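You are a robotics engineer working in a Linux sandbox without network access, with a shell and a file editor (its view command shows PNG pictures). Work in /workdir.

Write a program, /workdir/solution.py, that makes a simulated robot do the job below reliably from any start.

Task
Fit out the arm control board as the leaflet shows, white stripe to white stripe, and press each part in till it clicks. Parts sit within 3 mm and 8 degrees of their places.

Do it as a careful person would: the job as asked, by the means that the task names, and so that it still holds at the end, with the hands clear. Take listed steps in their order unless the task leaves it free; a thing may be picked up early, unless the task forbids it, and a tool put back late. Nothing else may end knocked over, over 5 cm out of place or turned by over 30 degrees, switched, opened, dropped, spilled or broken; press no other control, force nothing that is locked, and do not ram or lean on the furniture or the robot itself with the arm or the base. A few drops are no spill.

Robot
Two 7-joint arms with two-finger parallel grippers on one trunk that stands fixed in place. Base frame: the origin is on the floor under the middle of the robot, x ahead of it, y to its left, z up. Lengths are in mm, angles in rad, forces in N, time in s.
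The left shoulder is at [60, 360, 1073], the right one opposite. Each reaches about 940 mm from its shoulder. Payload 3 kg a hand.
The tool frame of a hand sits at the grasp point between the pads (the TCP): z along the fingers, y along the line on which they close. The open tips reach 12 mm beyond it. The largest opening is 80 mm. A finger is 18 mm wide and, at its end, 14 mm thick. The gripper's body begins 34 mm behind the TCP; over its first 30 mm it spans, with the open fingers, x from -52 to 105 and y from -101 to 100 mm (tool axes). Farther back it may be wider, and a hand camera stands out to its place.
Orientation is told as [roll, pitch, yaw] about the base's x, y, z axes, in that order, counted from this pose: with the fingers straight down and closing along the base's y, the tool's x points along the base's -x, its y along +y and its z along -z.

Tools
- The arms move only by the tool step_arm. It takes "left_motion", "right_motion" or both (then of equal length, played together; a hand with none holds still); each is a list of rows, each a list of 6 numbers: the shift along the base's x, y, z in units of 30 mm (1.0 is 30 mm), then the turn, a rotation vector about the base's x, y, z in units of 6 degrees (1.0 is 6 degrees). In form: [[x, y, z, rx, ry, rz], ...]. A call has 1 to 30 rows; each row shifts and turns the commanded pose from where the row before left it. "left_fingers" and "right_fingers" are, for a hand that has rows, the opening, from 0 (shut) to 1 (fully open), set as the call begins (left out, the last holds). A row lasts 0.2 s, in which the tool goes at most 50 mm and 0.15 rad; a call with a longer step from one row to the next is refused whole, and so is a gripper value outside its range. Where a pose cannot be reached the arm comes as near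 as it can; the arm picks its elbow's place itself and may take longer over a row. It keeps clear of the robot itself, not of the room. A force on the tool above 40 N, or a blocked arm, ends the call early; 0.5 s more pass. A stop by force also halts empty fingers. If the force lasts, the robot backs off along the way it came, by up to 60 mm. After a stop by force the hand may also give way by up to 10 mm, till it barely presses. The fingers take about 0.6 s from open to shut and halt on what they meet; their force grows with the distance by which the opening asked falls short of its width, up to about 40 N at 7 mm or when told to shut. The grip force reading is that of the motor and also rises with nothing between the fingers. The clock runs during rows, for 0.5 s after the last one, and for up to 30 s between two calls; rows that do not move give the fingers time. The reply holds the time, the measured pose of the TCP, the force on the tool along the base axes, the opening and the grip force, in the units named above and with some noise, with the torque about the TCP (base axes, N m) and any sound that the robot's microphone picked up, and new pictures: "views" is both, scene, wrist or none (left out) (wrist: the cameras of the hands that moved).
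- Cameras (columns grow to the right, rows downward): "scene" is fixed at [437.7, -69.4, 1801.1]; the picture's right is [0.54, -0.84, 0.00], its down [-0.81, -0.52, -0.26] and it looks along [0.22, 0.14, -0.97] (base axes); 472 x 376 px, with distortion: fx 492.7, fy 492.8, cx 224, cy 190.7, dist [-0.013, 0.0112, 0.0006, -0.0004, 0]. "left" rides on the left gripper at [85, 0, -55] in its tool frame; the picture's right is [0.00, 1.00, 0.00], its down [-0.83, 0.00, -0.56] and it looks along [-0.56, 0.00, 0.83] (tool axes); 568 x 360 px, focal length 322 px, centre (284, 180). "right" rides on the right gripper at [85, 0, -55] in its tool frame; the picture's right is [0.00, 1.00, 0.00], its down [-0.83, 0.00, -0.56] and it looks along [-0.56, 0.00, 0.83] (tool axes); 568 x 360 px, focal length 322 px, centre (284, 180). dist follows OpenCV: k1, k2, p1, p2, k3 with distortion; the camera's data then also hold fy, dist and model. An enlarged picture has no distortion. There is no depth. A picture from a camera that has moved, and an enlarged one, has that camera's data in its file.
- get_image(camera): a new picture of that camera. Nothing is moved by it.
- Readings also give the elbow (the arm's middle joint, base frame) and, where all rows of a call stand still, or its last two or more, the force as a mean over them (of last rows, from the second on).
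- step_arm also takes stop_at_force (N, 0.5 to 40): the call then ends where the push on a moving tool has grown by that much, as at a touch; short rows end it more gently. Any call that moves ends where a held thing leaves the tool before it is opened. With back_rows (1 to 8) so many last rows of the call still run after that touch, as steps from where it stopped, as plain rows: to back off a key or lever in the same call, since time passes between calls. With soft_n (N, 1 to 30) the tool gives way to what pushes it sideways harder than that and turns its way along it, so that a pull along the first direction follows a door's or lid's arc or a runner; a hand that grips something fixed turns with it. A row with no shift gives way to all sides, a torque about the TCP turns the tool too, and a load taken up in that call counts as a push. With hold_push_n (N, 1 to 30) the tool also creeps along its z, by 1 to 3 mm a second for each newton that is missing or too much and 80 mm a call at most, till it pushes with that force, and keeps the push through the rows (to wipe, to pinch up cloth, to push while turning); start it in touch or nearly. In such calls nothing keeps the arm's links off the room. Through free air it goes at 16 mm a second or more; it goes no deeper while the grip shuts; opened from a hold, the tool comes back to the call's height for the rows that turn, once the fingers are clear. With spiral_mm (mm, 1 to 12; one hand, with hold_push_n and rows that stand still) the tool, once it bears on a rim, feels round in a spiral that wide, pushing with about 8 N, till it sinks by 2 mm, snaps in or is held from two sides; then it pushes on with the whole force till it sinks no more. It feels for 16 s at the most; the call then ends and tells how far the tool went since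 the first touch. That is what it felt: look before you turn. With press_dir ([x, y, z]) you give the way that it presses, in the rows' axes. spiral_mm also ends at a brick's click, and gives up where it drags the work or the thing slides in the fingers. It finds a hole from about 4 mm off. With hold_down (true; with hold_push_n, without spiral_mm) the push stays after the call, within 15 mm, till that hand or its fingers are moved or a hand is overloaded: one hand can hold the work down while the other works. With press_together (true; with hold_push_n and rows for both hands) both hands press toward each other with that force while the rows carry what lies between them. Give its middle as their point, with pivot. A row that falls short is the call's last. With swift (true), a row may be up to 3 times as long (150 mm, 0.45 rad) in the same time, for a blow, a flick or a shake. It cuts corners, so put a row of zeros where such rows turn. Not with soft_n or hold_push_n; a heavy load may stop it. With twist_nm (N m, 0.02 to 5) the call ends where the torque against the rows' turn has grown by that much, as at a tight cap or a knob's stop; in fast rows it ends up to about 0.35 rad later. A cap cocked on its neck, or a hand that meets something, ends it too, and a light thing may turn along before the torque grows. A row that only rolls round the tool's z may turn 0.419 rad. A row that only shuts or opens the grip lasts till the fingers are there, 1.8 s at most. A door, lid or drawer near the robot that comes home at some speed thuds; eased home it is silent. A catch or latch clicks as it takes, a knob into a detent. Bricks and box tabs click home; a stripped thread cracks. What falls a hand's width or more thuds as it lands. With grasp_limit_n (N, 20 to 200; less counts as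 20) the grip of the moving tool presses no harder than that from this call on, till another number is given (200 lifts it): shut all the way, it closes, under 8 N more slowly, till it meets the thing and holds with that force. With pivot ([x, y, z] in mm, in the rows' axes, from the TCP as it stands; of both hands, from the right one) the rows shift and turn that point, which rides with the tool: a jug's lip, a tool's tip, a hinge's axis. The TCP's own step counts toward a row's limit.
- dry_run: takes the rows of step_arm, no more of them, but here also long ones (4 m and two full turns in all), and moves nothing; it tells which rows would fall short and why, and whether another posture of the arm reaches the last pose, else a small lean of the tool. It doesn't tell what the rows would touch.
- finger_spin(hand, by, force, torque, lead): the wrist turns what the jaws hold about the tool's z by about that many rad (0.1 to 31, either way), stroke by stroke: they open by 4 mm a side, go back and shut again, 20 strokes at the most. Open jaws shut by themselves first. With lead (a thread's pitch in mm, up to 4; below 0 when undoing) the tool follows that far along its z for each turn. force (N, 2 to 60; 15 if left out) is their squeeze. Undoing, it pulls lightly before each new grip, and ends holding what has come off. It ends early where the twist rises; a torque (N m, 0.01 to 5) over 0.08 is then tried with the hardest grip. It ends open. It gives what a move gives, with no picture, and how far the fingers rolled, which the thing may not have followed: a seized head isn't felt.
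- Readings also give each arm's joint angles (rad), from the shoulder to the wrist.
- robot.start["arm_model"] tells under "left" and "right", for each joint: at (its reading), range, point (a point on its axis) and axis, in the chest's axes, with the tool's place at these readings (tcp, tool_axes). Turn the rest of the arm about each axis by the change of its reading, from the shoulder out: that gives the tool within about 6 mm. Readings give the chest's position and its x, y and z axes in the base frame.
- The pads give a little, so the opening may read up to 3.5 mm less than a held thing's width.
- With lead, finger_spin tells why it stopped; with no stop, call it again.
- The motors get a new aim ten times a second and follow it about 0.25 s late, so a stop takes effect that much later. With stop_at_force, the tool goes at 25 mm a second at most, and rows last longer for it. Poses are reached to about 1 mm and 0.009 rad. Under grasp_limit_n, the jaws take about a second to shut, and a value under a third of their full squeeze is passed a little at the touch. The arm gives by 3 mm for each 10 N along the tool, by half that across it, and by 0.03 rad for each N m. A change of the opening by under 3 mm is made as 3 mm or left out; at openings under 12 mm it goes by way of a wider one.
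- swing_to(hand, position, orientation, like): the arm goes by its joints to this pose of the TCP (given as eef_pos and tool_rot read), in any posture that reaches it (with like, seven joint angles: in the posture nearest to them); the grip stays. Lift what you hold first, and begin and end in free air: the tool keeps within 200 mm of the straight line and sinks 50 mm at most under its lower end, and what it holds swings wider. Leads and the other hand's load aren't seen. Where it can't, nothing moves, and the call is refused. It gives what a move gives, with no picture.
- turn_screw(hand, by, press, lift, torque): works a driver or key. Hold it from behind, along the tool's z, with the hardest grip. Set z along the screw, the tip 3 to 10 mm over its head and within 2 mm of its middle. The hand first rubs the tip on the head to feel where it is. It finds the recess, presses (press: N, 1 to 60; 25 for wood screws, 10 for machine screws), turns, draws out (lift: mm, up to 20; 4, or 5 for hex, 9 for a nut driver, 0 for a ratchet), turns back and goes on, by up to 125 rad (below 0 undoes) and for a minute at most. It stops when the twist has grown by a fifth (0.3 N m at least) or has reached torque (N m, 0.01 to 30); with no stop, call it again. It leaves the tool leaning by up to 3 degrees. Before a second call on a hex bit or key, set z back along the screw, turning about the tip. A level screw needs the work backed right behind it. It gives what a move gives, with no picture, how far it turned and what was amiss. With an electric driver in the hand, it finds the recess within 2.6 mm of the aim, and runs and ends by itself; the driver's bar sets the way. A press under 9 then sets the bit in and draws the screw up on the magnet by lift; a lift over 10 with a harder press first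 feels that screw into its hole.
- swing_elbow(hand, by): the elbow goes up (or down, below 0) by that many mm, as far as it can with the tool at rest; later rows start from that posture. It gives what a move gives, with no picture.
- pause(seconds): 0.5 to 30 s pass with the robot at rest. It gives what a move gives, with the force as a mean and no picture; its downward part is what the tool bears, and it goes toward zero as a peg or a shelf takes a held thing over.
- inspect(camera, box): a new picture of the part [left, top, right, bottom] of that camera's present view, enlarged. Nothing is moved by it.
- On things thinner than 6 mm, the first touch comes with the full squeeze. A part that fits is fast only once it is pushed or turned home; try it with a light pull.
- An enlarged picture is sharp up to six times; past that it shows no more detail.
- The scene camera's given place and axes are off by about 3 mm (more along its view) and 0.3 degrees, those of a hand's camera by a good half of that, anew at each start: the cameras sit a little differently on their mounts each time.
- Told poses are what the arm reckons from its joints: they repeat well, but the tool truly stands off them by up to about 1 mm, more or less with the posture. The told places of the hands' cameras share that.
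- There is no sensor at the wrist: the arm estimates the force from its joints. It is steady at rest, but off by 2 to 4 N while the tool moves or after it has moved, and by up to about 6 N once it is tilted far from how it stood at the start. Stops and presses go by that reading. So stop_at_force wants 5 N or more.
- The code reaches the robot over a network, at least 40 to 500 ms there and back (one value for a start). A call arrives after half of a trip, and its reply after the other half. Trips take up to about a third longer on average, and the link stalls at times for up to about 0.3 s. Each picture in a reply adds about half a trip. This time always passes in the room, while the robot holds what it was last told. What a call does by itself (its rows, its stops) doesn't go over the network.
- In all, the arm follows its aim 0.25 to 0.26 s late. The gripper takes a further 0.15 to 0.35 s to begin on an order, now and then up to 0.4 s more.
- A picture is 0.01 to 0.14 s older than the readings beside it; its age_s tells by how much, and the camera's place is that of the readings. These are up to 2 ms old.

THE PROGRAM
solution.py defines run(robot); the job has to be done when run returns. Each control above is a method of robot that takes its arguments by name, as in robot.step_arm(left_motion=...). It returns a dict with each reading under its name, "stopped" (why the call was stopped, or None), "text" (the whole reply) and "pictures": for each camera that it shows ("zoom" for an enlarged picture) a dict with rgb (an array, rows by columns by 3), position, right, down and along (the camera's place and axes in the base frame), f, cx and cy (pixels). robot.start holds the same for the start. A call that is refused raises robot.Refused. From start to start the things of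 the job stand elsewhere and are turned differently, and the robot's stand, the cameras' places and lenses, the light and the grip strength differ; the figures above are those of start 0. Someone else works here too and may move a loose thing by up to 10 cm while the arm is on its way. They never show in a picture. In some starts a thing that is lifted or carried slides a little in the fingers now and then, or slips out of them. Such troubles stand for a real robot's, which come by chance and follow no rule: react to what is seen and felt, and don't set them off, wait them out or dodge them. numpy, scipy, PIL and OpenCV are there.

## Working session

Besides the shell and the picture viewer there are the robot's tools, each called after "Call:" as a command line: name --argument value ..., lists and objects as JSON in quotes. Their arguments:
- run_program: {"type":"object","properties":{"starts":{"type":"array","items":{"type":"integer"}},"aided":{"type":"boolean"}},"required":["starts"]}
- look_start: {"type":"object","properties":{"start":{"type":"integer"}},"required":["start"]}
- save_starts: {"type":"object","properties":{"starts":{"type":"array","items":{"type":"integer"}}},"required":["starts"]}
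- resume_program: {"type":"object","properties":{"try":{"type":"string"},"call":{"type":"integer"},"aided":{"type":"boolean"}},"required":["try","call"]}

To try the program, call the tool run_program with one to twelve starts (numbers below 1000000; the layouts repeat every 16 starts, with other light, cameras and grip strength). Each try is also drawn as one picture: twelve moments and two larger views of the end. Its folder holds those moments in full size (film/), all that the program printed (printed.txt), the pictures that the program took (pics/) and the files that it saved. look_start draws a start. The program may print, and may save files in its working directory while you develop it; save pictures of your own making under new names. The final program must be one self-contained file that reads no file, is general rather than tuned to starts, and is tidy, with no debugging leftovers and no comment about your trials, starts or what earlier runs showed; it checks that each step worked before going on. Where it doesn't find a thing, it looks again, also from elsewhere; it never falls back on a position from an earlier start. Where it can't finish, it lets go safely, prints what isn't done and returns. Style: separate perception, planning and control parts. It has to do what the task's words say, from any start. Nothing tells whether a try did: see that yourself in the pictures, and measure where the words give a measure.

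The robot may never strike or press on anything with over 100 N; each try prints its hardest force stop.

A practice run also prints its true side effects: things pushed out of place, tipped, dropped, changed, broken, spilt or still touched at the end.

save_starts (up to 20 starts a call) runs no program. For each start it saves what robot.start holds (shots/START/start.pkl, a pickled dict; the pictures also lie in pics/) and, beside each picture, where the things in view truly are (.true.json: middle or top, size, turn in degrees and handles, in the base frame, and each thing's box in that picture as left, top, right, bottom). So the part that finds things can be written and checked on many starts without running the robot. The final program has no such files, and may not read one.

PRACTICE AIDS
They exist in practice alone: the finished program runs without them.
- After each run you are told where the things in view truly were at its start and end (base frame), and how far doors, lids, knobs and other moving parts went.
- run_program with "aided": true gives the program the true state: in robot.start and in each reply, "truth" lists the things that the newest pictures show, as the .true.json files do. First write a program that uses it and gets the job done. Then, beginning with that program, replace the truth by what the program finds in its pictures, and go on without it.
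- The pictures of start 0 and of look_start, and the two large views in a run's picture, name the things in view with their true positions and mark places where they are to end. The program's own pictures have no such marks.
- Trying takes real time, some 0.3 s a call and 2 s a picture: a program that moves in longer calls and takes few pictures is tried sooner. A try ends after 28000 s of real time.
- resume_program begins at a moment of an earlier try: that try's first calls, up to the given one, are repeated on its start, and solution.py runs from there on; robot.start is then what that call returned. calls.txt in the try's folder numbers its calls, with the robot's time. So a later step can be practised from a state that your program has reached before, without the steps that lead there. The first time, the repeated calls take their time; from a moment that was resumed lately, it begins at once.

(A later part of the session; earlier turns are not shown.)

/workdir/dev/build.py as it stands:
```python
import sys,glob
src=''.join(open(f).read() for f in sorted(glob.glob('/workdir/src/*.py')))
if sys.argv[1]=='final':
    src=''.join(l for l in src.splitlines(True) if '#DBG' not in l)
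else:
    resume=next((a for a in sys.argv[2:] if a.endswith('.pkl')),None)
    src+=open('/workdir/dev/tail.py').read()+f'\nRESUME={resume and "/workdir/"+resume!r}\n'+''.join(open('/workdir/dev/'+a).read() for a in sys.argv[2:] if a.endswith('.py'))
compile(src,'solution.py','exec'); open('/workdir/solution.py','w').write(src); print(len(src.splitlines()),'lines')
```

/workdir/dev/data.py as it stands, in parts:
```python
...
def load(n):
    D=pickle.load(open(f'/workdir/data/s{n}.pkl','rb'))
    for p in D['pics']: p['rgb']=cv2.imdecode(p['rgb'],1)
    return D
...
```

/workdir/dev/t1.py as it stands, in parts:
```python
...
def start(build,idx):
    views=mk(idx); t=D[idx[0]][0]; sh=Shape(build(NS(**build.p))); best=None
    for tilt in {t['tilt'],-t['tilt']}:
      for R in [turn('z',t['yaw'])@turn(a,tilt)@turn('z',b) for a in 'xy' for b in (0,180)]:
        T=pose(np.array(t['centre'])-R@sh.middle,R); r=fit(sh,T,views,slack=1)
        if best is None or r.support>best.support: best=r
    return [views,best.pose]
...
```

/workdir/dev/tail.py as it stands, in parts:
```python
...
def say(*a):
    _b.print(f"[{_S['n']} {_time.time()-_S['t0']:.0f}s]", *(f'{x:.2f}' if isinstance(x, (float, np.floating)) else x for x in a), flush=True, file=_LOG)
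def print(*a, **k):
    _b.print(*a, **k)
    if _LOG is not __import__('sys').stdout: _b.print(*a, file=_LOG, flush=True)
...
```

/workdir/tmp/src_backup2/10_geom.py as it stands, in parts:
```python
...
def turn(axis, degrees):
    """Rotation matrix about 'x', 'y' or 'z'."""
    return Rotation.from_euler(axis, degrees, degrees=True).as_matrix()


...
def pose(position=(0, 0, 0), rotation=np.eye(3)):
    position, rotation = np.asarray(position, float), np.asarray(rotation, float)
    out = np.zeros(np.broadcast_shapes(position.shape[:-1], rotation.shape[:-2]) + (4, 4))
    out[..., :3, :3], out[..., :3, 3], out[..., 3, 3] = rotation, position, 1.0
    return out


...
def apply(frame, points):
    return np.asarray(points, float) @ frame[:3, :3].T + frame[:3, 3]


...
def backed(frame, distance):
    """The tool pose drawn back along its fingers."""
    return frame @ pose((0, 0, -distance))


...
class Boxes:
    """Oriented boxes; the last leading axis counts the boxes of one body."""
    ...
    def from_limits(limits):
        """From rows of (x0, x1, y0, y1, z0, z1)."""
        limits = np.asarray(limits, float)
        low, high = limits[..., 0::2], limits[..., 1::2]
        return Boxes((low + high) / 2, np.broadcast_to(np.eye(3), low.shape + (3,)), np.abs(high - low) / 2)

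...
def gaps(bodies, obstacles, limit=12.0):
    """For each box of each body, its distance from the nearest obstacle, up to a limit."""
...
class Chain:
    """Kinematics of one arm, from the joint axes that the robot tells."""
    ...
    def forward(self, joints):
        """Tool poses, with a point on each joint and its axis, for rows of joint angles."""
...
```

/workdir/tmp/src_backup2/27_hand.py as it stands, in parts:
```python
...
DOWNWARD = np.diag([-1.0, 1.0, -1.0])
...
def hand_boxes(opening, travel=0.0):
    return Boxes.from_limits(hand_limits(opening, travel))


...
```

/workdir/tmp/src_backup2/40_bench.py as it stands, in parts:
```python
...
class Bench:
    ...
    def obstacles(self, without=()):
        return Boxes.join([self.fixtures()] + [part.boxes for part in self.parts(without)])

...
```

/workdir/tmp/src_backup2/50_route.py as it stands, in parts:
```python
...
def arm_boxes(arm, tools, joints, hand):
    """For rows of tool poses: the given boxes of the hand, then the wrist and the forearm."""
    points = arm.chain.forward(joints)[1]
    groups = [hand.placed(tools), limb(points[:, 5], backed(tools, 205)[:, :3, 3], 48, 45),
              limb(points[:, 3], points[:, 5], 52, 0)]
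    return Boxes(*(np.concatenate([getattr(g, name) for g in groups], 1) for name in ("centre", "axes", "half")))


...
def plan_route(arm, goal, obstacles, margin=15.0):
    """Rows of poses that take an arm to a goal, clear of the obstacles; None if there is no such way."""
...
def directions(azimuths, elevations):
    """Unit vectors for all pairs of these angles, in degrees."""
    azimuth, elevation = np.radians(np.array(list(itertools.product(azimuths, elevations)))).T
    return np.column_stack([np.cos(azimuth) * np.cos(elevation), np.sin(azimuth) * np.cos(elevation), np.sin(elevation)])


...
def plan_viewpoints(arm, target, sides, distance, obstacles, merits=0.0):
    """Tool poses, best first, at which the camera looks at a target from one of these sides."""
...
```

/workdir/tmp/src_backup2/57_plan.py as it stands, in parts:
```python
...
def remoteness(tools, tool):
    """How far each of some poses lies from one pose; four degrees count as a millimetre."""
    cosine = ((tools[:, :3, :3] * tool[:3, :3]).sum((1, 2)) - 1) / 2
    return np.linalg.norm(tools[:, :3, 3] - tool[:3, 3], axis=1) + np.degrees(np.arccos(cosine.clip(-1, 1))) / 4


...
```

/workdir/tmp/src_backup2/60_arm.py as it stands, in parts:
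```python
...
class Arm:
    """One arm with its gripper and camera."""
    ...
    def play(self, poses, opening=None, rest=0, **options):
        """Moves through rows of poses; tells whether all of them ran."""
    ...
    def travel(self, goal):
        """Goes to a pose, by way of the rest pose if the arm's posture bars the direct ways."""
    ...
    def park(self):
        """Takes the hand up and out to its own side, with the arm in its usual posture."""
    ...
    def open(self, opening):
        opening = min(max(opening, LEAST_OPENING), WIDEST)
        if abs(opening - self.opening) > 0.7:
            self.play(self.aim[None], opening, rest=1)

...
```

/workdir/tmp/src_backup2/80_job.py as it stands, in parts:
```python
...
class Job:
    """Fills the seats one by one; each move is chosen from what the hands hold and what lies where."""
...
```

```bash
cd /workdir; grep -B8 -A6 "arm was blocked" runs/020*/log.txt | cut -c1-230; grep -h "swing " runs/020*/log.txt | cut -c1-120
```

```text
runs/020_start25/log.txt-[698 1298s] INSERT left relay at (-44, -52) on the board
runs/020_start25/log.txt-[701 1309s] examine 1 relay [ 551.3 -116.4  809.7] sc 1160 sup 0.66 like 0.75 riv 0.00 moved [-0.4  0.3 -0.4] 0deg | true plug-in  [ 1.3 -0.4 -0.3] tilt 0/0
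runs/020_start25/log.txt-[701 1309s] hover off [-0.   0.4 26.8] 0.45
runs/020_start25/log.txt-[706 1317s] examine 1 relay [ 551.2 -116.   782.6] sc 1083 sup 0.59 like 0.71 riv 0.00 moved [-0.1  0.6  0. ] 12deg | true plug-in  [ 0.2  1.  -0.4] tilt 7/1
runs/020_start25/log.txt-[707 1319s] INSERT left relay at (-44, -52) on the board
runs/020_start25/log.txt-[709 1329s] short right 310.79 82.88 [-0.5 -0.2  0.9  2.7 -0.7  1.2 -0.3] [ 400.2 -376.6  947.5]
runs/020_start25/log.txt-[712 1337s] examine 2 relay [ 551.5 -116.9  810.3] sc 2736 sup 0.74 like 0.77 riv 0.00 moved [0.7 0.8 0.3] 12deg | true plug-in  [0.5 0.1 0.3] tilt 8/8
runs/020_start25/log.txt-[713 1339s] INSERT left relay at (-44, -52) on the board
runs/020_start25/log.txt:[714 1343s]   >> stopped in row 10 (right hand): the arm was blocked (arm near the robot's body) | 
runs/020_start25/log.txt-[714 1343s] short right 492.73 117.09 [-1.3 -0.1  2.3  2.9 -1.6  1.3  0.7] [ 384.1 -238.4  904. ]
runs/020_start25/log.txt-relay at (-44, -52) on the board: the arm was stopped on its way
runs/020_start25/log.txt-[715 1344s] INSERT left relay at (-44, -52) on the board
runs/020_start25/log.txt-[716 1349s] swing right [-1.9  0.8  1.5  2.  -0.8  1.2 -0.1] [ 519.5 -701.5 1009.7]
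runs/020_start25/log.txt-[717 1352s] swung [-0.7  0.1  0.1  2.1 -0.   0.9 -0.6] [ 519.7 -700.2 1009.9]
runs/020_start25/log.txt-[719 1358s] examine 1 relay [ 549.8 -116.3  810.1] sc 1168 sup 0.72 like 0.74 riv 0.00 moved [0.1 0.2 0.2] 2deg | true plug-in  [-0.2 -0.3  0.1] tilt 1/0
--
runs/020_start28/log.txt-[472 813s] examine 2 purple ste [607.6  -6.6 809.1] sc 2258 sup 0.60 like 0.75 riv 0.63 moved [-1.   0.5 -1. ] 1deg | true stepper  [-0.4  0.4  0.1] tilt 1/1
runs/020_start28/log.txt-[472 813s] hover off [-1.2  0.5 26. ] 1.14
runs/020_start28/log.txt-[480 821s] examine 2 purple ste [608.5  -6.6 782.7] sc 2005 sup 0.66 like 0.75 riv 0.00 moved [0.2 0.  0. ] 0deg | true stepper  [-0.5 -0.6  0.7] tilt 0/0
runs/020_start28/log.txt-[480 821s] hover off [ 0.1  0.5 -0.4] 0.65
runs/020_start28/log.txt-[485 828s] short left 899.22 149.80 [ 0.3  0.7  0.7  2.1 -2.   1.5 -0.2] [513.1 -25.6 844. ]
runs/020_start28/log.txt-[486 830s] short left 899.22 149.80 [ 0.3  0.7  0.7  2.1 -2.   1.5 -0.2] [513.1 -25.6 844. ]
runs/020_start28/log.txt-[488 833s] short left 173.00 0.11 [ 0.3  0.6  0.8  2.2 -1.9  1.5 -0.2] [485.6 -34.2 887. ]
runs/020_start28/log.txt-[489 834s] swing left [ 0.3  0.6  0.8  2.2 -1.9  1.5 -0.2] [485.6 -34.3 886.9]
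runs/020_start28/log.txt:[490 836s]   >> stopped (left hand): the arm was blocked (arm near the other arm) | 
runs/020_start28/log.txt-[490 836s] swung [-0.   0.3  0.8  2.4 -0.8  1.4 -1.1] [367.7 206.9 850. ]
runs/020_start28/log.txt-[491 838s]    push [0.3 0.4 1. ] [-5.7 -5.3  6.6] 12.2
runs/020_start28/log.txt-[492 839s]    push [0.1 0.3 0.9] [-3.4 -5.8 12.9] 12.2
runs/020_start28/log.txt-[493 840s]   >> None | heard: snap
runs/020_start28/log.txt-[493 840s]    push [-0.1  0.1 -0.2] [-2.  -2.6 17.9] 12.2
runs/020_start28/log.txt-[494 841s]    eased [ 0.   0.1 -0.2] [ 1.7  2.5 -3.1]
[79 138s] swing left [-0.1  0.2 -0.5  2.1  0.1  0.9 -0.7] [ 519.4  701.2 1009.9]
[90 154s] swing left [ 2.1  1.  -0.9  1.9 -0.5  0.6 -1.8] [ 311.6 -242.9  837.9]
[209 364s] swing left [-1.3  0.2  0.7  2.1 -0.1  1.  -0.5] [ 518.6  700.3 1009.3]
[279 485s] swing right [ 0.   0.2 -0.7  2.1  0.1  1.  -0.7] [ 519.9 -700.3 1010.7]
[366 625s] swing left [-1.7  0.3  1.2  2.  -0.4  1.  -0.4] [ 520.3  699.4 1010.6]
[384 659s] swing left [ 0.2  0.6  0.8  2.2 -1.9  1.5 -0.2] [486.3 -13.1 887.2]
[414 716s] swing right [ 0.2  0.2 -0.9  2.1  0.2  1.  -0.8] [ 519.9 -699.8 1009.5]
[529 932s] swing left [-1.7  0.3  1.1  2.  -0.3  1.  -0.4] [ 520.5  700.6 1010.3]
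[672 1247s] swing left [ 0.1  0.2 -0.7  2.1  0.1  0.9 -0.7] [ 520.5  698.9 1008.7]
[716 1349s] swing right [-1.9  0.8  1.5  2.  -0.8  1.2 -0.1] [ 519.5 -701.5 1009.7]
[734 1399s] swing right [ 0.1  0.   1.   2.7 -1.7  1.4 -0.1] [418.1 -88.8 971.3]
[755 1448s] swing left [-0.1  0.2 -0.6  2.1  0.1  1.  -0.7] [ 520.1  701.7 1011.6]
[847 1617s] swing right [ 0.3  0.3 -1.   2.   0.3  1.  -0.8] [ 520.8 -701.5 1010.3]
[873 1656s] swing left [-1.8  0.5  1.3  2.  -0.5  1.  -0.3] [ 519.5  699.6 1010.3]
[990 1827s] swing left [ 0.1  0.2 -0.7  2.1  0.1  1.  -0.7] [ 519.2  700.9 1010. ]
[153 281s] swing right [ 0.   0.2 -0.7  2.1  0.1  1.  -0.7] [ 520.4 -699.4 1011.9]
[179 317s] swing left [-1.6  0.2  1.   2.1 -0.2  1.  -0.5] [ 520.8  699.4 1010.3]
[235 400s] swing left [-1.5  0.2  0.9  2.1 -0.2  1.  -0.5] [ 520.6  700.7 1009.8]
[349 584s] swing left [ 0.5 -0.1  0.5  2.8 -1.3  1.2 -0.1] [368.3 178.6 937.6]
[452 763s] swing right [ 0.   0.2 -0.7  2.   0.1  1.  -0.7] [ 520.5 -700.2 1011.7]
[546 915s] swing right [ 0.6  0.6  0.7  2.2 -2.   1.4 -0.3] [372.2 141.4 863.8]
[851 1495s] swing right [ 0.1  0.2 -0.7  2.1  0.2  0.9 -0.7] [ 519.6 -701.1 1009. ]
[917 1612s] swing right [ 0.3  0.2 -0.9  2.1  0.2  1.  -0.8] [ 519.6 -700.6 1009.3]
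[84 145s] swing left [ 1.7 -0.2 -2.3  2.1 -0.2  1.  -0.5] [ 521.1  701.  1009.7]
[183 310s] swing left [-1.7  0.3  1.1  2.1 -0.3  1.  -0.4] [ 519.9  699.9 1009.4]
[209 349s] swing right [ 0.   0.2 -0.7  2.1  0.1  1.  -0.7] [ 520.5 -700.5 1010.2]
[231 382s] swing left [-1.4  0.2  0.8  2.1 -0.2  1.  -0.5] [ 520.3  700.1 1009.8]
[269 447s] swing right [ 0.1  0.2 -0.8  2.1  0.2  1.  -0.8] [ 518.9 -701.7 1009. ]
[362 577s] swing right [-0.1  0.2 -0.6  2.1  0.1  1.  -0.7] [ 519.9 -700.4 1009.5]
[388 611s] swing left [-1.9  0.5  1.4  2.  -0.6  1.1 -0.2] [ 519.9  700.3 1009.7]
[450 712s] swing right [ 0.   0.2 -0.7  2.1  0.1  0.9 -0.7] [ 520.8 -700.  1011.1]
[473 745s] swing left [-1.6  0.2  1.   2.1 -0.2  1.  -0.5] [ 520.   698.5 1010.5]
[588 947s] swing right [-1.3  0.2  0.7  2.1 -0.1  0.9 -0.5] [ 520.2 -699.9 1009.1]
[858 1445s] swing left [ 0.1  0.2 -0.7  2.1  0.1  0.9 -0.7] [ 519.9  699.8 1009.1]
[899 1520s] swing left [-1.6  0.3  1.   2.  -0.3  1.  -0.4] [ 520.2  699.8 1010. ]
[923 1564s] swing right [ 0.2  0.2 -0.9  2.1  0.2  1.  -0.8] [ 520.  -700.2 1010.4]
[167 301s] swing left [-1.7  0.3  1.1  2.  -0.3  1.  -0.4] [ 519.8  701.4 1010.5]
[190 335s] swing right [ 0.4  0.3 -1.   2.1  0.3  1.  -0.8] [ 518.1 -699.9 1010. ]
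[230 393s] swing right [ 0.1  0.2 -0.8  2.1  0.2  0.9 -0.8] [ 519.8 -700.1 1009.6]
[314 533s] swing left [-1.7  0.3  1.2  2.  -0.4  1.  -0.4] [ 520.2  700.9 1011.2]
[334 563s] swing left [-0.2  0.1  1.2  2.6 -1.4  1.3 -0.2] [411.  143.5 935.3]
[370 615s] swing left [-1.7  0.3  1.1  2.1 -0.3  1.  -0.4] [ 519.5  699.8 1009.7]
[376 631s] swing left [-1.9  1.4  1.8  2.  -1.3  1.7  0.1] [ 519.   700.5 1010.3]
[387 655s] swing left [-1.9  1.4  1.8  2.  -1.3  1.7  0.1] [ 520.4  698.1 1008.9]
[466 796s] swing left [-1.8  0.4  1.2  2.  -0.4  1.  -0.4] [ 519.4  699.4 1010. ]
[489 834s] swing left [ 0.3  0.6  0.8  2.2 -1.9  1.5 -0.2] [485.6 -34.3 886.9]
[498 856s] swing right [ 0.3  0.2 -1.   2.1  0.2  1.  -0.8] [ 520.3 -700.1 1010.4]
[645 1143s] swing right [-1.7  0.3  1.2  2.1 -0.3  1.  -0.4] [ 519.7 -699.5 1009.8]
[668 1193s] swing left [-0.1  0.2 -0.6  2.1  0.1  1.  -0.7] [ 518.8  700.2 1009.9]
[693 1238s] swing right [-1.7  0.3  1.1  2.1 -0.3  1.  -0.4] [ 519.4 -701.  1010.4]
[793 1429s] swing left [-0.3 -0.3  0.9  2.5 -0.8  1.5 -0.6] [ 428.8  284.4 1060. ]
[871 1573s] swing right [ 0.5  0.3 -1.2  2.   0.4  1.  -0.9] [ 519.7 -700.5 1009.8]
[251 429s] swing right [ 0.3  0.2 -0.9  2.1  0.2  1.  -0.8] [ 521.1 -699.5 1008.6]
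[277 466s] swing left [-1.4  0.2  0.7  2.1 -0.2  0.9 -0.5] [ 520.4  699.8 1009. ]
[299 493s] swing right [ 0.3  0.2 -1.   2.1  0.2  1.  -0.8] [ 520.4 -700.  1012. ]
[342 553s] swing right [-0.1  0.2 -0.6  2.1  0.1  0.9 -0.7] [ 519.2 -700.2 1009.5]
[609 996s] swing left [-0.7  1.4  1.4  2.4 -2.3  1.7  0.7] [541.3  65.4 862.3]
[717 1243s] swing left [-1.9  1.5  1.8  1.9 -1.4  1.8  0.1] [ 519.4  700.2 1009. ]
[768 1349s] swing right [ 0.   0.2 -0.7  2.1  0.1  0.9 -0.7] [ 519.4 -701.7 1010.7]
[854 1498s] swing left [-1.5  0.2  0.9  2.1 -0.2  1.  -0.5] [ 520.5  700.4 1010.7]
[162 294s] swing right [-0.   0.2 -0.6  2.1  0.1  0.9 -0.7] [ 519.4 -699.2 1008.9]
[188 333s] swing left [-1.7  0.3  1.1  2.  -0.3  1.  -0.4] [ 519.4  699.7 1009.8]
[277 483s] swing right [ 0.   0.2 -0.7  2.1  0.1  1.  -0.7] [ 519.7 -700.9 1010.5]
[387 658s] swing left [-0.3  0.3  1.2  2.4 -1.4  1.5 -0.3] [456.4 127.3 945.4]
[396 681s] swing right [ 0.3  0.2 -0.9  2.1  0.2  1.  -0.8] [ 519.5 -699.2 1010.1]
[419 727s] swing left [-1.4  0.2  0.8  2.1 -0.2  1.  -0.5] [ 521.7  700.  1009.8]
[433 761s] swing left [ 0.2  0.6  0.7  2.2 -1.9  1.4 -0.3] [536.4  -7.4 882. ]
[442 785s] swing right [ 0.4  0.3 -1.1  2.1  0.3  1.  -0.9] [ 519.4 -700.5 1010. ]
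[469 828s] swing left [-1.3  0.2  0.7  2.1 -0.1  0.9 -0.5] [ 520.6  700.2 1009.4]
[874 1669s] swing left [-1.5  0.2  0.9  2.1 -0.2  1.  -0.5] [ 520.9  700.  1010.2]
[901 1711s] swing right [-1.5  0.2  0.9  2.1 -0.2  1.  -0.5] [ 519.9 -700.9 1009. ]
[929 1755s] swing left [ 0.2  0.2 -0.8  2.1  0.2  1.  -0.8] [ 518.   700.8 1010.1]
[195 369s] swing right [ 0.4  0.3 -1.1  2.1  0.3  1.  -0.8] [ 519.  -699.6 1008.9]
[302 538s] swing right [ 0.1  0.2 -0.8  2.1  0.1  0.9 -0.7] [ 520.1 -698.1 1010.2]
[372 640s] swing left [-1.4  0.2  0.7  2.1 -0.2  1.  -0.5] [ 520.2  699.2 1009.9]
[392 671s] swing left [-0.2  0.1  1.1  2.6 -1.4  1.3 -0.2] [414.7 140.6 928.9]
[425 729s] swing left [-1.6  0.2  1.   2.1 -0.2  1.  -0.5] [ 519.2  699.7 1009.1]
[469 812s] swing left [-1.7  0.3  1.1  2.  -0.3  1.  -0.4] [ 519.3  701.7 1009.6]
[490 846s] swing right [ 0.1  0.2 -0.8  2.1  0.2  1.  -0.8] [ 519.9 -700.4 1010.8]
[516 881s] swing left [-1.3  0.2  0.7  2.1 -0.1  1.  -0.5] [ 520.4  699.9 1010.6]
[563 987s] swing left [-1.5  0.2  0.9  2.1 -0.2  1.  -0.5] [ 519.6  701.  1010.7]
[573 1009s] swing left [-0.1 -0.4  1.   2.9 -0.9  0.9 -0.3] [356.5 220.5 934.7]
[583 1025s] swing left [-0.1 -0.4  1.   2.8 -0.9  1.  -0.3] [354.3 217.5 934.9]
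[706 1319s] swing left [-1.7  0.3  1.1  2.  -0.3  1.  -0.4] [ 520.1  700.7 1010.5]
[795 1485s] swing right [-0.1  0.2 -0.5  2.1  0.1  1.  -0.7] [ 519.6 -700.6 1009.6]
[916 1691s] swing right [ 0.2  0.2 -0.9  2.1  0.2  1.  -0.8] [ 519.4 -700.1 1009.4]
[184 345s] swing right [ 0.1  0.2 -0.8  2.1  0.2  1.  -0.8] [ 520.2 -700.1 1010.1]
[225 412s] swing left [-1.6  0.3  1.   2.1 -0.3  1.  -0.5] [ 520.7  700.  1009.8]
[313 550s] swing right [ 0.   0.2 -0.7  2.1  0.1  0.9 -0.7] [ 519.7 -700.2 1009.5]
[336 582s] swing left [-1.6  0.2  1.   2.1 -0.2  1.  -0.5] [ 518.2  701.  1008.6]
[389 665s] swing left [-1.7  0.3  1.2  2.1 -0.4  1.  -0.4] [ 519.9  700.4 1010.1]
[407 695s] swing left [ 0.2  0.6  0.7  2.2 -1.9  1.4 -0.3] [536.5  -6.4 883. ]
[450 773s] swing right [-0.1  0.2 -0.5  2.1  0.1  1.  -0.7] [ 520.4 -701.4 1009.3]
[585 981s] swing right [-1.3  0.2  0.7  2.1 -0.1  1.  -0.5] [ 522.5 -699.3 1010.5]
[823 1464s] swing left [-0.1  0.2 -0.6  2.1  0.1  0.9 -0.7] [ 520.1  700.3 1010.2]
[137 252s] swing right [ 0.2  0.2 -0.9  2.1  0.2  1.  -0.8] [ 519.8 -700.5 1010.5]
[163 288s] swing left [-1.5  0.2  0.9  2.1 -0.2  1.  -0.5] [ 519.5  700.  1010.4]
[185 318s] swing right [-0.1  0.2 -0.6  2.1  0.1  0.9 -0.7] [ 519.7 -700.  1010.3]
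[208 349s] swing left [-1.4  0.2  0.8  2.1 -0.2  1.  -0.5] [ 520.9  700.8 1009.7]
[230 380s] swing right [ 0.1  0.2 -0.8  2.1  0.2  1.  -0.8] [ 519.  -701.2 1010. ]
[273 444s] swing left [-1.4  0.2  0.8  2.1 -0.2  1.  -0.5] [ 520.1  700.  1009.6]
[410 647s] swing right [ 0.3  0.2 -1.   2.1  0.2  1.  -0.8] [ 519.9 -699.9 1010.4]
[431 678s] swing left [-1.4  0.2  0.8  2.1 -0.2  1.  -0.5] [ 519.4  700.2 1009. ]
[481 764s] swing left [-1.7  0.3  1.1  2.1 -0.3  1.  -0.4] [ 519.3  700.  1010.2]
[499 798s] swing left [ 0.   0.5  0.8  2.3 -2.   1.4 -0.2] [533.9  55.8 883.3]
[509 819s] swing right [ 0.5  0.4 -1.2  2.   0.4  1.  -0.9] [ 520.5 -699.6 1010.6]
[556 880s] swing left [-1.7  0.3  1.1  2.1 -0.3  1.  -0.4] [ 519.4  699.8 1011. ]
[579 917s] swing right [ 0.   0.2 -0.7  2.1  0.1  1.  -0.7] [ 519.8 -701.2 1009.7]
[917 1560s] swing left [-1.6  0.2  1.   2.1 -0.3  1.  -0.5] [ 519.2  700.4 1009.1]
[937 1602s] swing right [ 0.3  0.2 -1.   2.1  0.3  1.  -0.8] [ 519.2 -700.3 1009.2]
[174 305s] swing right [-0.1  0.2 -0.6  2.1  0.1  1.  -0.7] [ 518.7 -700.8 1011.2]
[224 372s] swing right [ 0.   0.2 -0.7  2.1  0.1  1.  -0.7] [ 521.1 -700.7 1010.5]
[270 439s] swing right [ 0.1  0.2 -0.8  2.1  0.2  1.  -0.8] [ 520.1 -699.9 1010. ]
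[338 544s] swing right [-0.1  0.2 -0.6  2.1  0.1  0.9 -0.7] [ 519.1 -699.9 1009.7]
[362 576s] swing left [-1.9  0.5  1.4  2.  -0.6  1.1 -0.2] [ 520.1  699.9 1009.3]
[413 654s] swing left [-1.7  0.3  1.2  2.  -0.4  1.  -0.4] [ 521.5  700.4 1010.2]
[431 686s] swing left [ 0.1  0.3  1.2  2.5 -1.3  1.6 -0.2] [365.2  54.6 942.1]
[464 743s] swing left [-1.4  0.2  0.8  2.1 -0.2  1.  -0.5] [ 519.4  700.  1009.1]
[487 784s] swing left [-1.9  0.7  1.5  2.  -0.8  1.2 -0.1] [ 519.2  700.6 1009.3]
[520 838s] swing left [-1.8  0.4  1.2  2.  -0.4  1.  -0.4] [ 520.9  700.5 1010.8]
[546 886s] swing left [-0.2 -1.   0.9  3.  -0.4  0.6 -0.3] [ 395.6  244.4 1053.4]
[608 1001s] swing left [-1.7  0.3  1.1  2.1 -0.3  1.  -0.4] [ 519.2  700.4 1010.3]
[629 1043s] swing left [-0.1 -0.4  0.9  2.6 -0.6  1.6 -0.7] [ 362.1  267.1 1060.6]
[695 1174s] swing left [-1.3  0.2  0.7  2.1 -0.1  1.  -0.5] [ 520.6  700.9 1010.6]
[774 1374s] swing right [ 0.1  0.2 -0.8  2.1  0.2  1.  -0.7] [ 519.7 -699.3 1009.8]
[817 1443s] swing left [-1.7  0.3  1.2  2.  -0.4  1.  -0.4] [ 520.3  700.7 1009.7]
[878 1552s] swing left [-1.4  0.2  0.8  2.1 -0.2  1.  -0.5] [ 519.9  701.1 1008.6]
```

```bash
cd /workdir; cat > dev/x3.py <<'E'
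def _run(robot):
    import random
    rng = np.random.default_rng(int(robot.start['right_eef_pos'][0] * 10))
    job = Job(robot); b = job.bench
    L, R = job.arms
    b.fixtures = lambda: Boxes.from_limits([(250, 1500, -900, 900, 0, 850), (780, 1500, -900, 900, 0, 1020)])
    data = []
    _cmd = Arm.command
    def command(self, control, **o):
        _cmd(self, control, **o)
        line = [l for l in self.reading['text'].split('\n') if 'out of reach' in l]
        data.append(dict(side=self.side, L=L.joints, R=R.joints, tl=L.tool, tr=R.tool, el=self.reading['left_elbow'], er=self.reading['right_elbow'], text=line, stopped=self.reading['stopped']))
        _pickle.dump((data, robot.start['arm_model'], robot.start['chest position']), open('probe.pkl', 'wb'))
    Arm.command = command
    for trial in range(14):
        arm, helper = (L, R) if trial % 2 else (R, L)
        try:
            helper.park(); arm.park()
            p = np.array([rng.uniform(500, 680), rng.uniform(-160, 160), 900])
            if not arm.travel(pose(p, turn('z', rng.choice([0, 90, 180, 270]) + rng.uniform(-20, 20)) @ DOWNWARD)): continue
            for k in range(6):
                sides = directions([rng.uniform(0, 360)], (25, 38, 50))
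                tools = plan_viewpoints(helper, p, sides, 200, helper.obstacles())
                if not len(tools): continue
                goal = tools[rng.integers(min(len(tools), 4))]
                rows = plan_route(helper, goal, helper.obstacles())
                if rows is None: continue
                ok = helper.play(rows, rest=1)
                say(trial, k, ok, data[-1]['text'])
                i = np.argmin(remoteness(rows, helper.tool))
                helper.play(np.concatenate([rows[:max(i, 1)][::-1], helper.rest[None]]), rest=1)
                say('   back', data[-1]['text'])
                helper.park()
        except Trouble as t: say('trouble', t)
E
python dev/build.py dev x3.py
```

```text
2499 lines
```

Call:
run_program --starts '[0,1,2,3,4,5]' --aided true

```text
start 0: the program ran to its end; ended at 282 s after 64 calls; force stops 0; side effects: none; picture: runs/022_start0/film.png
truly, at the start (base frame, mm): stepper driver middle [587.0, 150.0, 750.0], turned -78.0 degrees; motor plug middle [506.0, 241.0, 747.0], turned -32.0 degrees; stepper driver middle [474.0, 180.0, 750.0], turned -15.0 degrees; motor plug middle [823.0, 209.0, 747.0], turned -44.0 degrees; stepper driver middle [797.0, 148.0, 750.0], turned 91.0 degrees; motor plug middle [671.0, 308.0, 747.0], turned -6.0 degrees; stepper driver middle [584.0, 332.0, 750.0], turned -111.0 degrees; motor plug middle [482.0, 74.0, 747.0], turned -88.0 degrees; arming plug middle [833.0, -234.0, 747.0], turned -102.0 degrees; blade fuse middle [566.0, 84.0, 744.0], turned -167.0 degrees; blade fuse middle [550.0, -71.0, 744.0], turned 11.0 degrees; plug-in relay middle [507.0, 35.0, 754.0], turned -89.0 degrees; plug-in relay middle [531.0, 135.0, 750.0],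 turned 137.0 degrees; processor module middle [498.0, -70.0, 750.0], turned -78.0 degrees; network module middle [609.0, -256.0, 750.0], turned 99.0 degrees; cooling fan middle [490.0, 330.0, 762.0], turned 156.0 degrees
truly, at the end (base frame, mm): stepper driver middle [587.0, 150.0, 750.0], turned -78.0 degrees; motor plug middle [506.0, 241.0, 747.0], turned -32.0 degrees; stepper driver middle [474.0, 180.0, 750.0], turned -15.0 degrees; motor plug middle [823.0, 209.0, 747.0], turned -44.0 degrees; stepper driver middle [797.0, 148.0, 750.0], turned 91.0 degrees; motor plug middle [671.0, 308.0, 747.0], turned -6.0 degrees; stepper driver middle [584.0, 332.0, 750.0], turned -111.0 degrees; motor plug middle [482.0, 74.0, 747.0], turned -88.0 degrees; arming plug middle [833.0, -234.0, 747.0], turned -102.0 degrees; blade fuse middle [566.0, 84.0, 744.0], turned -167.0 degrees; plug-in relay middle [507.0, 35.0, 754.0], turned -89.0 degrees; plug-in relay middle [531.0, 135.0, 750.0], turned 137.0 degrees; cooling fan middle [490.0, 330.0, 762.0], turned 156.0 degrees; hub cap middle [510.0, -715.0, 749.0], turned -90.0 degrees; orange roller middle [590.0, -692.0, 759.0], turned 0.0 degrees; orange roller middle [590.0, -736.0, 759.0], turned 0.0 degrees

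start 1: the program ran to its end; ended at 205 s after 43 calls; force stops 0; side effects: none; picture: runs/022_start1/film.png
truly, at the start (base frame, mm): stepper driver middle [567.0, 124.0, 750.0], turned -144.0 degrees; motor plug middle [809.0, 308.0, 747.0], turned -37.0 degrees; stepper driver middle [505.0, 219.0, 750.0], turned 26.0 degrees; motor plug middle [508.0, 312.0, 747.0], turned 39.0 degrees; stepper driver middle [798.0, 148.0, 753.0], turned 15.0 degrees; motor plug middle [584.0, -38.0, 747.0], turned -139.0 degrees; stepper driver middle [513.0, -50.0, 750.0], turned -169.0 degrees; motor plug middle [762.0, 326.0, 747.0], turned 13.0 degrees; arming plug middle [703.0, -252.0, 747.0], turned -127.0 degrees; blade fuse middle [616.0, -237.0, 744.0], turned -170.0 degrees; blade fuse middle [614.0, 62.0, 752.0], turned 7.0 degrees; plug-in relay middle [767.0, -262.0, 750.0], turned 162.0 degrees; plug-in relay middle [781.0, -31.0, 758.0], turned -149.0 degrees; processor module middle [491.0, 132.0, 750.0], turned -62.0 degrees; network module middle [723.0, 170.0, 752.0], turned -82.0 degrees; cooling fan middle [672.0, 327.0, 763.0], turned 164.0 degrees
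truly, at the end (base frame, mm): stepper driver middle [567.0, 124.0, 750.0], turned -144.0 degrees; motor plug middle [809.0, 308.0, 747.0], turned -37.0 degrees; stepper driver middle [505.0, 219.0, 750.0], turned 26.0 degrees; motor plug middle [508.0, 312.0, 747.0], turned 39.0 degrees; stepper driver middle [798.0, 148.0, 753.0], turned 15.0 degrees; motor plug middle [584.0, -38.0, 747.0], turned -139.0 degrees; stepper driver middle [513.0, -50.0, 750.0], turned -169.0 degrees; motor plug middle [762.0, 326.0, 747.0], turned 13.0 degrees; arming plug middle [703.0, -252.0, 747.0], turned -127.0 degrees; blade fuse middle [616.0, -237.0, 744.0], turned -170.0 degrees; blade fuse middle [614.0, 62.0, 752.0], turned 7.0 degrees; plug-in relay middle [767.0, -262.0, 750.0], turned 162.0 degrees; plug-in relay middle [781.0, -31.0, 758.0], turned -149.0 degrees; processor module middle [491.0, 132.0, 750.0], turned -62.0 degrees; network module middle [723.0, 170.0, 752.0], turned -82.0 degrees; cooling fan middle [672.0, 327.0, 763.0], turned 164.0 degrees

start 2: the program ran to its end; ended at 283 s after 62 calls; force stops 0; side effects: none; picture: runs/022_start2/film.png
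truly, at the start (base frame, mm): stepper driver middle [400.0, 222.0, 750.0], turned -10.0 degrees; motor plug middle [618.0, 373.0, 745.0], turned -175.0 degrees; stepper driver middle [504.0, 317.0, 750.0], turned -82.0 degrees; motor plug middle [394.0, 303.0, 747.0], turned -174.0 degrees; stepper driver middle [662.0, 171.0, 752.0], turned 94.0 degrees; motor plug middle [382.0, 77.0, 747.0], turned -128.0 degrees; stepper driver middle [568.0, 328.0, 750.0], turned -19.0 degrees; motor plug middle [642.0, 308.0, 747.0], turned 4.0 degrees; arming plug middle [587.0, -96.0, 751.0], turned 47.0 degrees; blade fuse middle [476.0, 105.0, 744.0], turned -73.0 degrees; blade fuse middle [396.0, -199.0, 744.0], turned 32.0 degrees; plug-in relay middle [570.0, -245.0, 750.0], turned 32.0 degrees; plug-in relay middle [509.0, 4.0, 758.0], turned 99.0 degrees; processor module middle [720.0, -16.0, 750.0], turned -154.0 degrees; network module middle [466.0, -64.0, 750.0], turned 43.0 degrees; cooling fan middle [375.0, -102.0, 762.0], turned -120.0 degrees
truly, at the end (base frame, mm): stepper driver middle [400.0, 222.0, 750.0], turned -10.0 degrees; motor plug middle [618.0, 373.0, 745.0], turned -175.0 degrees; stepper driver middle [504.0, 317.0, 750.0], turned -82.0 degrees; motor plug middle [394.0, 303.0, 747.0], turned -174.0 degrees; stepper driver middle [662.0, 171.0, 752.0], turned 94.0 degrees; motor plug middle [382.0, 77.0, 747.0], turned -128.0 degrees; stepper driver middle [568.0, 328.0, 750.0], turned -19.0 degrees; motor plug middle [642.0, 308.0, 747.0], turned 4.0 degrees; arming plug middle [587.0, -96.0, 751.0], turned 47.0 degrees; blade fuse middle [476.0, 105.0, 744.0], turned -73.0 degrees; blade fuse middle [396.0, -199.0, 744.0], turned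 32.0 degrees; plug-in relay middle [570.0, -245.0, 750.0], turned 32.0 degrees; plug-in relay middle [509.0, 4.0, 758.0], turned 99.0 degrees; processor module middle [720.0, -16.0, 750.0], turned -154.0 degrees; network module middle [466.0, -64.0, 750.0], turned 43.0 degrees; cooling fan middle [375.0, -102.0, 762.0], turned -120.0 degrees

start 3: the program ran to its end; ended at 274 s after 58 calls; force stops 0; side effects: none; picture: runs/022_start3/film.png
truly, at the start (base frame, mm): stepper driver middle [377.0, -58.0, 750.0], turned 107.0 degrees; motor plug middle [596.0, 164.0, 751.0], turned 0.0 degrees; stepper driver middle [442.0, -26.0, 753.0], turned -170.0 degrees; motor plug middle [460.0, 68.0, 755.0], turned -180.0 degrees; stepper driver middle [327.0, 145.0, 750.0], turned 173.0 degrees; motor plug middle [651.0, 326.0, 747.0], turned -55.0 degrees; stepper driver middle [604.0, 316.0, 750.0], turned -103.0 degrees; motor plug middle [397.0, 311.0, 747.0], turned 33.0 degrees; arming plug middle [348.0, -187.0, 747.0], turned -25.0 degrees; blade fuse middle [524.0, -85.0, 752.0], turned 152.0 degrees; blade fuse middle [422.0, 19.0, 744.0], turned -51.0 degrees; plug-in relay middle [574.0, -96.0, 754.0], turned 148.0 degrees; plug-in relay middle [397.0, 108.0, 750.0], turned -52.0 degrees; processor module middle [590.0, -267.0, 750.0], turned -170.0 degrees; network module middle [477.0, -264.0, 750.0], turned -118.0 degrees; cooling fan middle [467.0, 138.0, 766.0], turned -118.0 degrees
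truly, at the end (base frame, mm): stepper driver middle [377.0, -58.0, 750.0], turned 107.0 degrees; motor plug middle [596.0, 164.0, 751.0], turned 0.0 degrees; stepper driver middle [442.0, -26.0, 753.0], turned -170.0 degrees; motor plug middle [460.0, 68.0, 755.0], turned -180.0 degrees; stepper driver middle [327.0, 145.0, 750.0], turned 173.0 degrees; motor plug middle [651.0, 326.0, 747.0], turned -55.0 degrees; stepper driver middle [604.0, 316.0, 750.0], turned -103.0 degrees; motor plug middle [397.0, 311.0, 747.0], turned 33.0 degrees; arming plug middle [348.0, -187.0, 747.0], turned -25.0 degrees; blade fuse middle [524.0, -85.0, 752.0], turned 152.0 degrees; blade fuse middle [422.0, 19.0, 744.0], turned -51.0 degrees; plug-in relay middle [574.0, -96.0, 754.0], turned 148.0 degrees; plug-in relay middle [397.0, 108.0, 750.0], turned -52.0 degrees; processor module middle [590.0, -267.0, 750.0], turned -170.0 degrees; network module middle [477.0, -264.0, 750.0], turned -118.0 degrees; cooling fan middle [467.0, 138.0, 766.0], turned -118.0 degrees

start 4: the program ran to its end; ended at 248 s after 51 calls; force stops 0; side effects: none; picture: runs/022_start4/film.png
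truly, at the start (base frame, mm): stepper driver middle [748.0, 14.0, 750.0], turned 36.0 degrees; motor plug middle [771.0, 120.0, 747.0], turned -106.0 degrees; stepper driver middle [558.0, -56.0, 756.0], turned 23.0 degrees; motor plug middle [726.0, 112.0, 752.0], turned -23.0 degrees; stepper driver middle [542.0, -101.0, 750.0], turned 153.0 degrees; motor plug middle [735.0, 264.0, 747.0], turned 142.0 degrees; stepper driver middle [428.0, -59.0, 750.0], turned -147.0 degrees; motor plug middle [535.0, 28.0, 747.0], turned -95.0 degrees; arming plug middle [753.0, -124.0, 747.0], turned -20.0 degrees; blade fuse middle [510.0, -130.0, 744.0], turned -78.0 degrees; blade fuse middle [437.0, -255.0, 744.0], turned 79.0 degrees; plug-in relay middle [472.0, -128.0, 750.0], turned 161.0 degrees; plug-in relay middle [728.0, -70.0, 758.0], turned -80.0 degrees; processor module middle [630.0, -322.0, 749.0], turned -31.0 degrees; network module middle [589.0, 120.0, 752.0], turned 75.0 degrees; cooling fan middle [446.0, 88.0, 762.0], turned 167.0 degrees
truly, at the end (base frame, mm): stepper driver middle [748.0, 14.0, 750.0], turned 36.0 degrees; motor plug middle [771.0, 120.0, 747.0], turned -106.0 degrees; stepper driver middle [558.0, -56.0, 756.0], turned 23.0 degrees; motor plug middle [726.0, 112.0, 752.0], turned -23.0 degrees; stepper driver middle [542.0, -101.0, 750.0], turned 153.0 degrees; motor plug middle [735.0, 264.0, 747.0], turned 142.0 degrees; stepper driver middle [428.0, -59.0, 750.0], turned -147.0 degrees; motor plug middle [535.0, 28.0, 747.0], turned -95.0 degrees; arming plug middle [753.0, -124.0, 747.0], turned -20.0 degrees; blade fuse middle [510.0, -130.0, 744.0], turned -78.0 degrees; blade fuse middle [437.0, -255.0, 744.0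], turned 79.0 degrees; plug-in relay middle [472.0, -128.0, 750.0], turned 161.0 degrees; plug-in relay middle [728.0, -70.0, 758.0], turned -80.0 degrees; processor module middle [630.0, -322.0, 749.0], turned -31.0 degrees; network module middle [589.0, 120.0, 752.0], turned 75.0 degrees; cooling fan middle [446.0, 88.0, 762.0], turned 167.0 degrees

start 5: the program ran to its end; ended at 239 s after 53 calls; force stops 0; side effects: none; picture: runs/022_start5/film.png
truly, at the start (base frame, mm): stepper driver middle [750.0, 391.0, 749.0], turned 146.0 degrees; motor plug middle [638.0, 361.0, 747.0], turned -156.0 degrees; stepper driver middle [575.0, 14.0, 750.0], turned -160.0 degrees; motor plug middle [839.0, 337.0, 746.0], turned 11.0 degrees; stepper driver middle [576.0, 176.0, 750.0], turned -178.0 degrees; motor plug middle [478.0, 121.0, 747.0], turned -28.0 degrees; stepper driver middle [482.0, 198.0, 750.0], turned 81.0 degrees; motor plug middle [486.0, 346.0, 747.0], turned 125.0 degrees; arming plug middle [788.0, 11.0, 752.0], turned 154.0 degrees; blade fuse middle [544.0, -30.0, 744.0], turned -154.0 degrees; blade fuse middle [476.0, -90.0, 744.0], turned -41.0 degrees; plug-in relay middle [792.0, 206.0, 752.0], turned -64.0 degrees; plug-in relay middle [704.0, -202.0, 750.0], turned 162.0 degrees; processor module middle [512.0, -167.0, 754.0], turned 137.0 degrees; network module middle [654.0, -188.0, 753.0], turned -13.0 degrees; cooling fan middle [535.0, 85.0, 770.0], turned -90.0 degrees
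truly, at the end (base frame, mm): stepper driver middle [750.0, 391.0, 749.0], turned 146.0 degrees; motor plug middle [638.0, 361.0, 747.0], turned -156.0 degrees; stepper driver middle [575.0, 14.0, 750.0], turned -160.0 degrees; motor plug middle [839.0, 337.0, 746.0], turned 11.0 degrees; stepper driver middle [576.0, 176.0, 750.0], turned -178.0 degrees; motor plug middle [478.0, 121.0, 747.0], turned -28.0 degrees; stepper driver middle [482.0, 198.0, 750.0], turned 81.0 degrees; motor plug middle [486.0, 346.0, 747.0], turned 125.0 degrees; arming plug middle [788.0, 11.0, 752.0], turned 154.0 degrees; blade fuse middle [544.0, -30.0, 744.0], turned -154.0 degrees; blade fuse middle [476.0, -90.0, 744.0], turned -41.0 degrees; plug-in relay middle [792.0, 206.0, 752.0], turned -64.0 degrees; plug-in relay middle [704.0, -202.0, 750.0], turned 162.0 degrees; processor module middle [512.0, -167.0, 754.0], turned 137.0 degrees; network module middle [654.0, -188.0, 753.0], turned -13.0 degrees; cooling fan middle [535.0, 85.0, 770.0], turned -90.0 degrees
```

```bash
cd /workdir/dev; cat lib.py | head -20; cat > t13.py <<'E'
from lib import *
import pickle
def seg(a,b,c,d):
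    t=np.linspace(0,1,25)[:,None]; P=a+t*(b-a); Q=c+t*(d-c)
    return np.linalg.norm(P[:,None]-Q[None],axis=2).min()
np.set_printoptions(precision=2,suppress=True,linewidth=200)
names=['col','up','fore','wr','flange','hand']
for f in sorted(glob.glob('/workdir/runs/022*/probe.pkl')):
    data,model,chest=pickle.load(open(f,'rb'))
    ch={s:Chain(model[s],pose(chest)) for s in ('left','right')}
    def segs(side,j,tool):
        p=ch[side].forward(j[None])[1][0]
        return [(p[0]-[0,0,330],p[0]),(p[1],p[3]),(p[3],p[5]),(p[5],backed(tool,205)[:3,3]),(backed(tool,205)[:3,3],backed(tool,100)[:3,3]),(apply(tool,(0,-80,-70)),apply(tool,(0,80,-70)))]
    for d in data:
        if not d['text'] and not d['stopped']: continue
        A=segs('left',d['L'],d['tl']);B=segs('right',d['R'],d['tr'])
        own=A if d['side']=='left' else B; oth=B if d['side']=='left' else A
        D=np.array([[seg(*a,*b) for b in oth] for a in own]); i,j=np.unravel_index(D.argmin(),D.shape)
        S=np.array([[seg(*a,*b) for b in own[:2]] for a in own[3:]]); k,l=np.unravel_index(S.argmin(),S.shape)
        j_=d['L'] if d['side']=='left' else d['R']
        print(f[-16:-10],d['side'][0],names[i],names[j],'%.0f'%D.min(),'| self',names[3+k],names[l],'%.0f'%S.min(),j_,(d['text'] or [''])[0].split('(')[-1][:90],d['stopped'])
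E
OPENBLAS_NUM_THREADS=1 python t13.py
```

```text
import glob,pickle,time,sys,os
for _f in sorted(glob.glob('/workdir/src/*.py')):
    exec(compile(open(_f).read(),_f,'exec'),globals())
np.set_printoptions(precision=2,suppress=True,linewidth=170)
def campose(p): return pose(p['position'],Rotation.from_matrix(np.array([p['right'],p['down'],p['along']]).T).as_matrix())
def overlay(view,shape,frame,sc=1.0,col=(0,255,255),im=None,reach=.7):
    if im is None: im=cv2.resize(view.rgb[...,::-1].copy(),None,fx=sc,fy=sc,interpolation=cv2.INTER_CUBIC if sc>1 else cv2.INTER_AREA)
    s=Scan(view,shape,frame,reach,4000)
    if len(s.index):
        _,g,t=s.match(frame,np.zeros(3),1.5*s.step)
        for (u,v),w in zip((view.project(s.points)+.5)*sc,t):
            if 0<=u<im.shape[1] and 0<=v<im.shape[0]:
                cv2.circle(im,(int((u-.5)*16),int((v-.5)*16)),10,col if w>.4 else (0,0,255),-1,cv2.LINE_8,4)
    return im
def sheet(ims,cols,out):
    h=max(i.shape[0] for i in ims);w=max(i.shape[1] for i in ims)
    W=np.zeros(((len(ims)+cols-1)//cols*h,cols*w,3),np.uint8)
    for k,i in enumerate(ims): W[k//cols*h:k//cols*h+i.shape[0],k%cols*w:k%cols*w+i.shape[1]]=i
    cv2.imwrite(out,W)
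start1 l hand fore 142 | self wr up 391 [ 0.55  0.31  0.63  2.12 -1.23  1.61 -0.12] row 21: the arm would meet the other arm; short by 29.0 mm and 0.087 rad) None
start2 r hand fore 161 | self wr up 323 [-0.39 -0.42  1.35  2.64 -1.98  0.61 -0.05] row 29: the arm would meet the other arm; short by 13.0 mm and 0.0 rad) None
start3 l hand fore 148 | self wr up 376 [ 0.3   0.21  0.75  2.33 -1.96  1.03 -0.39] row 28: the arm would meet the other arm; short by 7.0 mm and 0.0 rad) None
start3 r hand fore 162 | self wr up 362 [ 0.22  0.17  0.95  2.44 -1.89  1.14 -0.38] row 30: the arm would meet the other arm; short by 22.0 mm and 0.0 rad) None
start4 l hand fore 167 | self wr up 371 [ 0.32  0.21  0.78  2.37 -1.89  1.17 -0.54] row 30: the arm would meet the other arm; short by 30.0 mm and 0.0 rad) None
start4 l hand fore 155 | self wr up 365 [ 0.22  0.14  0.83  2.42 -1.95  1.04 -0.38] row 28: the arm would meet the other arm; short by 5.0 mm and 0.0 rad) None
```

```bash
cd /workdir/dev; cat > t13.py <<'E'
from lib import *
import pickle, types
np.set_printoptions(precision=0,suppress=True,linewidth=200)
ok=[]
for f in sorted(glob.glob('/workdir/runs/022*/probe.pkl')):
    data,model,chest=pickle.load(open(f,'rb'))
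    arms={s:types.SimpleNamespace(chain=Chain(model[s],pose(chest))) for s in ('left','right')}
    for d in data:
        A=arm_boxes(arms['left'],d['tl'][None],d['L'][None],hand_boxes(80))[0];B=arm_boxes(arms['right'],d['tr'][None],d['R'][None],hand_boxes(80))[0]
        own,oth=(A,B) if d['side']=='left' else (B,A)
        G=np.array([gaps(own,oth[[k]],200) for k in range(len(oth.centre))]).T
        i,j=np.unravel_index(G.argmin(),G.shape)
        if d['text']: print('SHORT',i,j,'%.0f'%G.min(),G.min(1),G.min(0)[-3:])
        elif G.min()<90: ok.append((G.min(),i,j,G[:,-1].min(),G[:,-2].min()))
for o in sorted(ok)[:30]: print(np.array(o))
E
OPENBLAS_NUM_THREADS=1 python t13.py; head -30 /workdir/runs/022_start3/log.txt | cut -c1-200
```

```text
SHORT 8 15 45 [109. 189. 109. 190. 105. 200.  93. 200.  45. 126. 170. 149.  93.  53.  83. 133.] [89. 50. 45.]
SHORT 8 14 47 [ 75.  59.  76.  61.  92.  67. 102.  62.  47. 119.  62.  80.  75.  87. 123. 140.] [59. 47. 62.]
SHORT 6 14 38 [ 45.  62.  42.  63.  40.  78.  38.  86.  44.  92.  68.  86.  73.  72. 123. 160.] [62. 38. 45.]
SHORT 8 14 50 [ 82.  72.  83.  68.  98.  64. 107.  60.  50. 116.  60.  77.  76.  93. 131. 146.] [77. 50. 60.]
SHORT 8 14 49 [ 61.  88.  58.  89.  57.  97.  56. 106.  49. 100.  50.  71.  64. 102. 119. 149.] [92. 49. 50.]
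SHORT 6 14 43 [ 50.  86.  46.  87.  44. 102.  43. 112.  46.  96.  68.  87.  76.  80. 128. 162.] [90. 43. 51.]
[18.  1. 13. 30. 20.]
[ 18.   2.  12. 100.  63.]
[18. 10. 15. 18. 25.]
[18. 10. 15. 18. 25.]
[19.  0.  9. 77. 47.]
[19.  2. 10. 31. 21.]
[19.  0. 10. 73. 78.]
[19.  2. 10. 31. 21.]
[ 19.   3.  10. 119.  65.]
[19.  1. 10. 90. 70.]
[ 19.   3.  10. 156.  87.]
[ 20.   3.  10. 102.  72.]
[ 20.   0.   9. 100.  42.]
[ 20.   2.  10. 155.  77.]
[20. 10. 14. 32. 20.]
[20. 10. 14. 32. 20.]
[ 21.   2.   8. 124.  70.]
[21.  0.  8. 76. 69.]
[ 21.   3.  10. 144.  76.]
[21.  2. 10. 76. 76.]
[ 21.   0.   9. 108.  36.]
[ 21.   1.  12. 106.  51.]
[22.  2. 10. 56. 61.]
[ 22.   0.   9. 116.  44.]
[ 22.   1.   9. 125.  59.]
[22.  1.  9. 87. 53.]
[ 23.   1.   9. 126.  51.]
[23.  3. 10. 86. 78.]
[ 23.   0.   9. 162.  51.]
[ 23.   3.  10. 132.  83.]
[6 11s] 1 4 True []
[7 14s]    back []
[10 19s] 2 2 True []
[11 21s]    back []
[12 23s] 2 3 True []
[13 24s]    back []
[14 26s] 2 4 True []
[15 28s]    back []
[16 30s] 2 5 True []
[17 31s]    back []
[20 37s] 3 3 True []
[21 40s]    back []
[25 48s] 4 2 True []
[26 50s]    back []
[27 52s] 4 3 True []
[28 54s]    back []
[36 70s] short left 66.66 0.45 [ 0.3  0.2  0.8  2.3 -2.   1.  -0.4] [452.2 -82.3 988.7]
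[36 70s] 6 2 False ['left hand out of reach, approached as far as the arm can: row 28 (row 28: the arm would meet the other arm; short by 7.0 mm and 0.0 rad)']
[37 73s]    back []
[40 79s] swing left [-0.1  0.2 -0.6  2.1  0.1  1.  -0.7] [ 520.2  701.1 1009.9]
[41 80s] swung [-0.7  0.1  0.   2.1 -0.   0.9 -0.6] [ 519.6  700.4 1009.6]
[46 90s] 9 2 True []
[48 92s]    back []
[57 112s] short right 23.60 0.26 [ 0.2  0.2  0.9  2.4 -1.9  1.1 -0.4] [394.   76.6 981.9]
[57 112s] 13 3 False ['right hand out of reach, approached as far as the arm can: row 30 (row 30: the arm would meet the other arm; short by 22.0 mm and 0.0 rad)']
[58 114s]    back []
[58 114s] END calltime 108.67 cpu 4.02 MB 90
```

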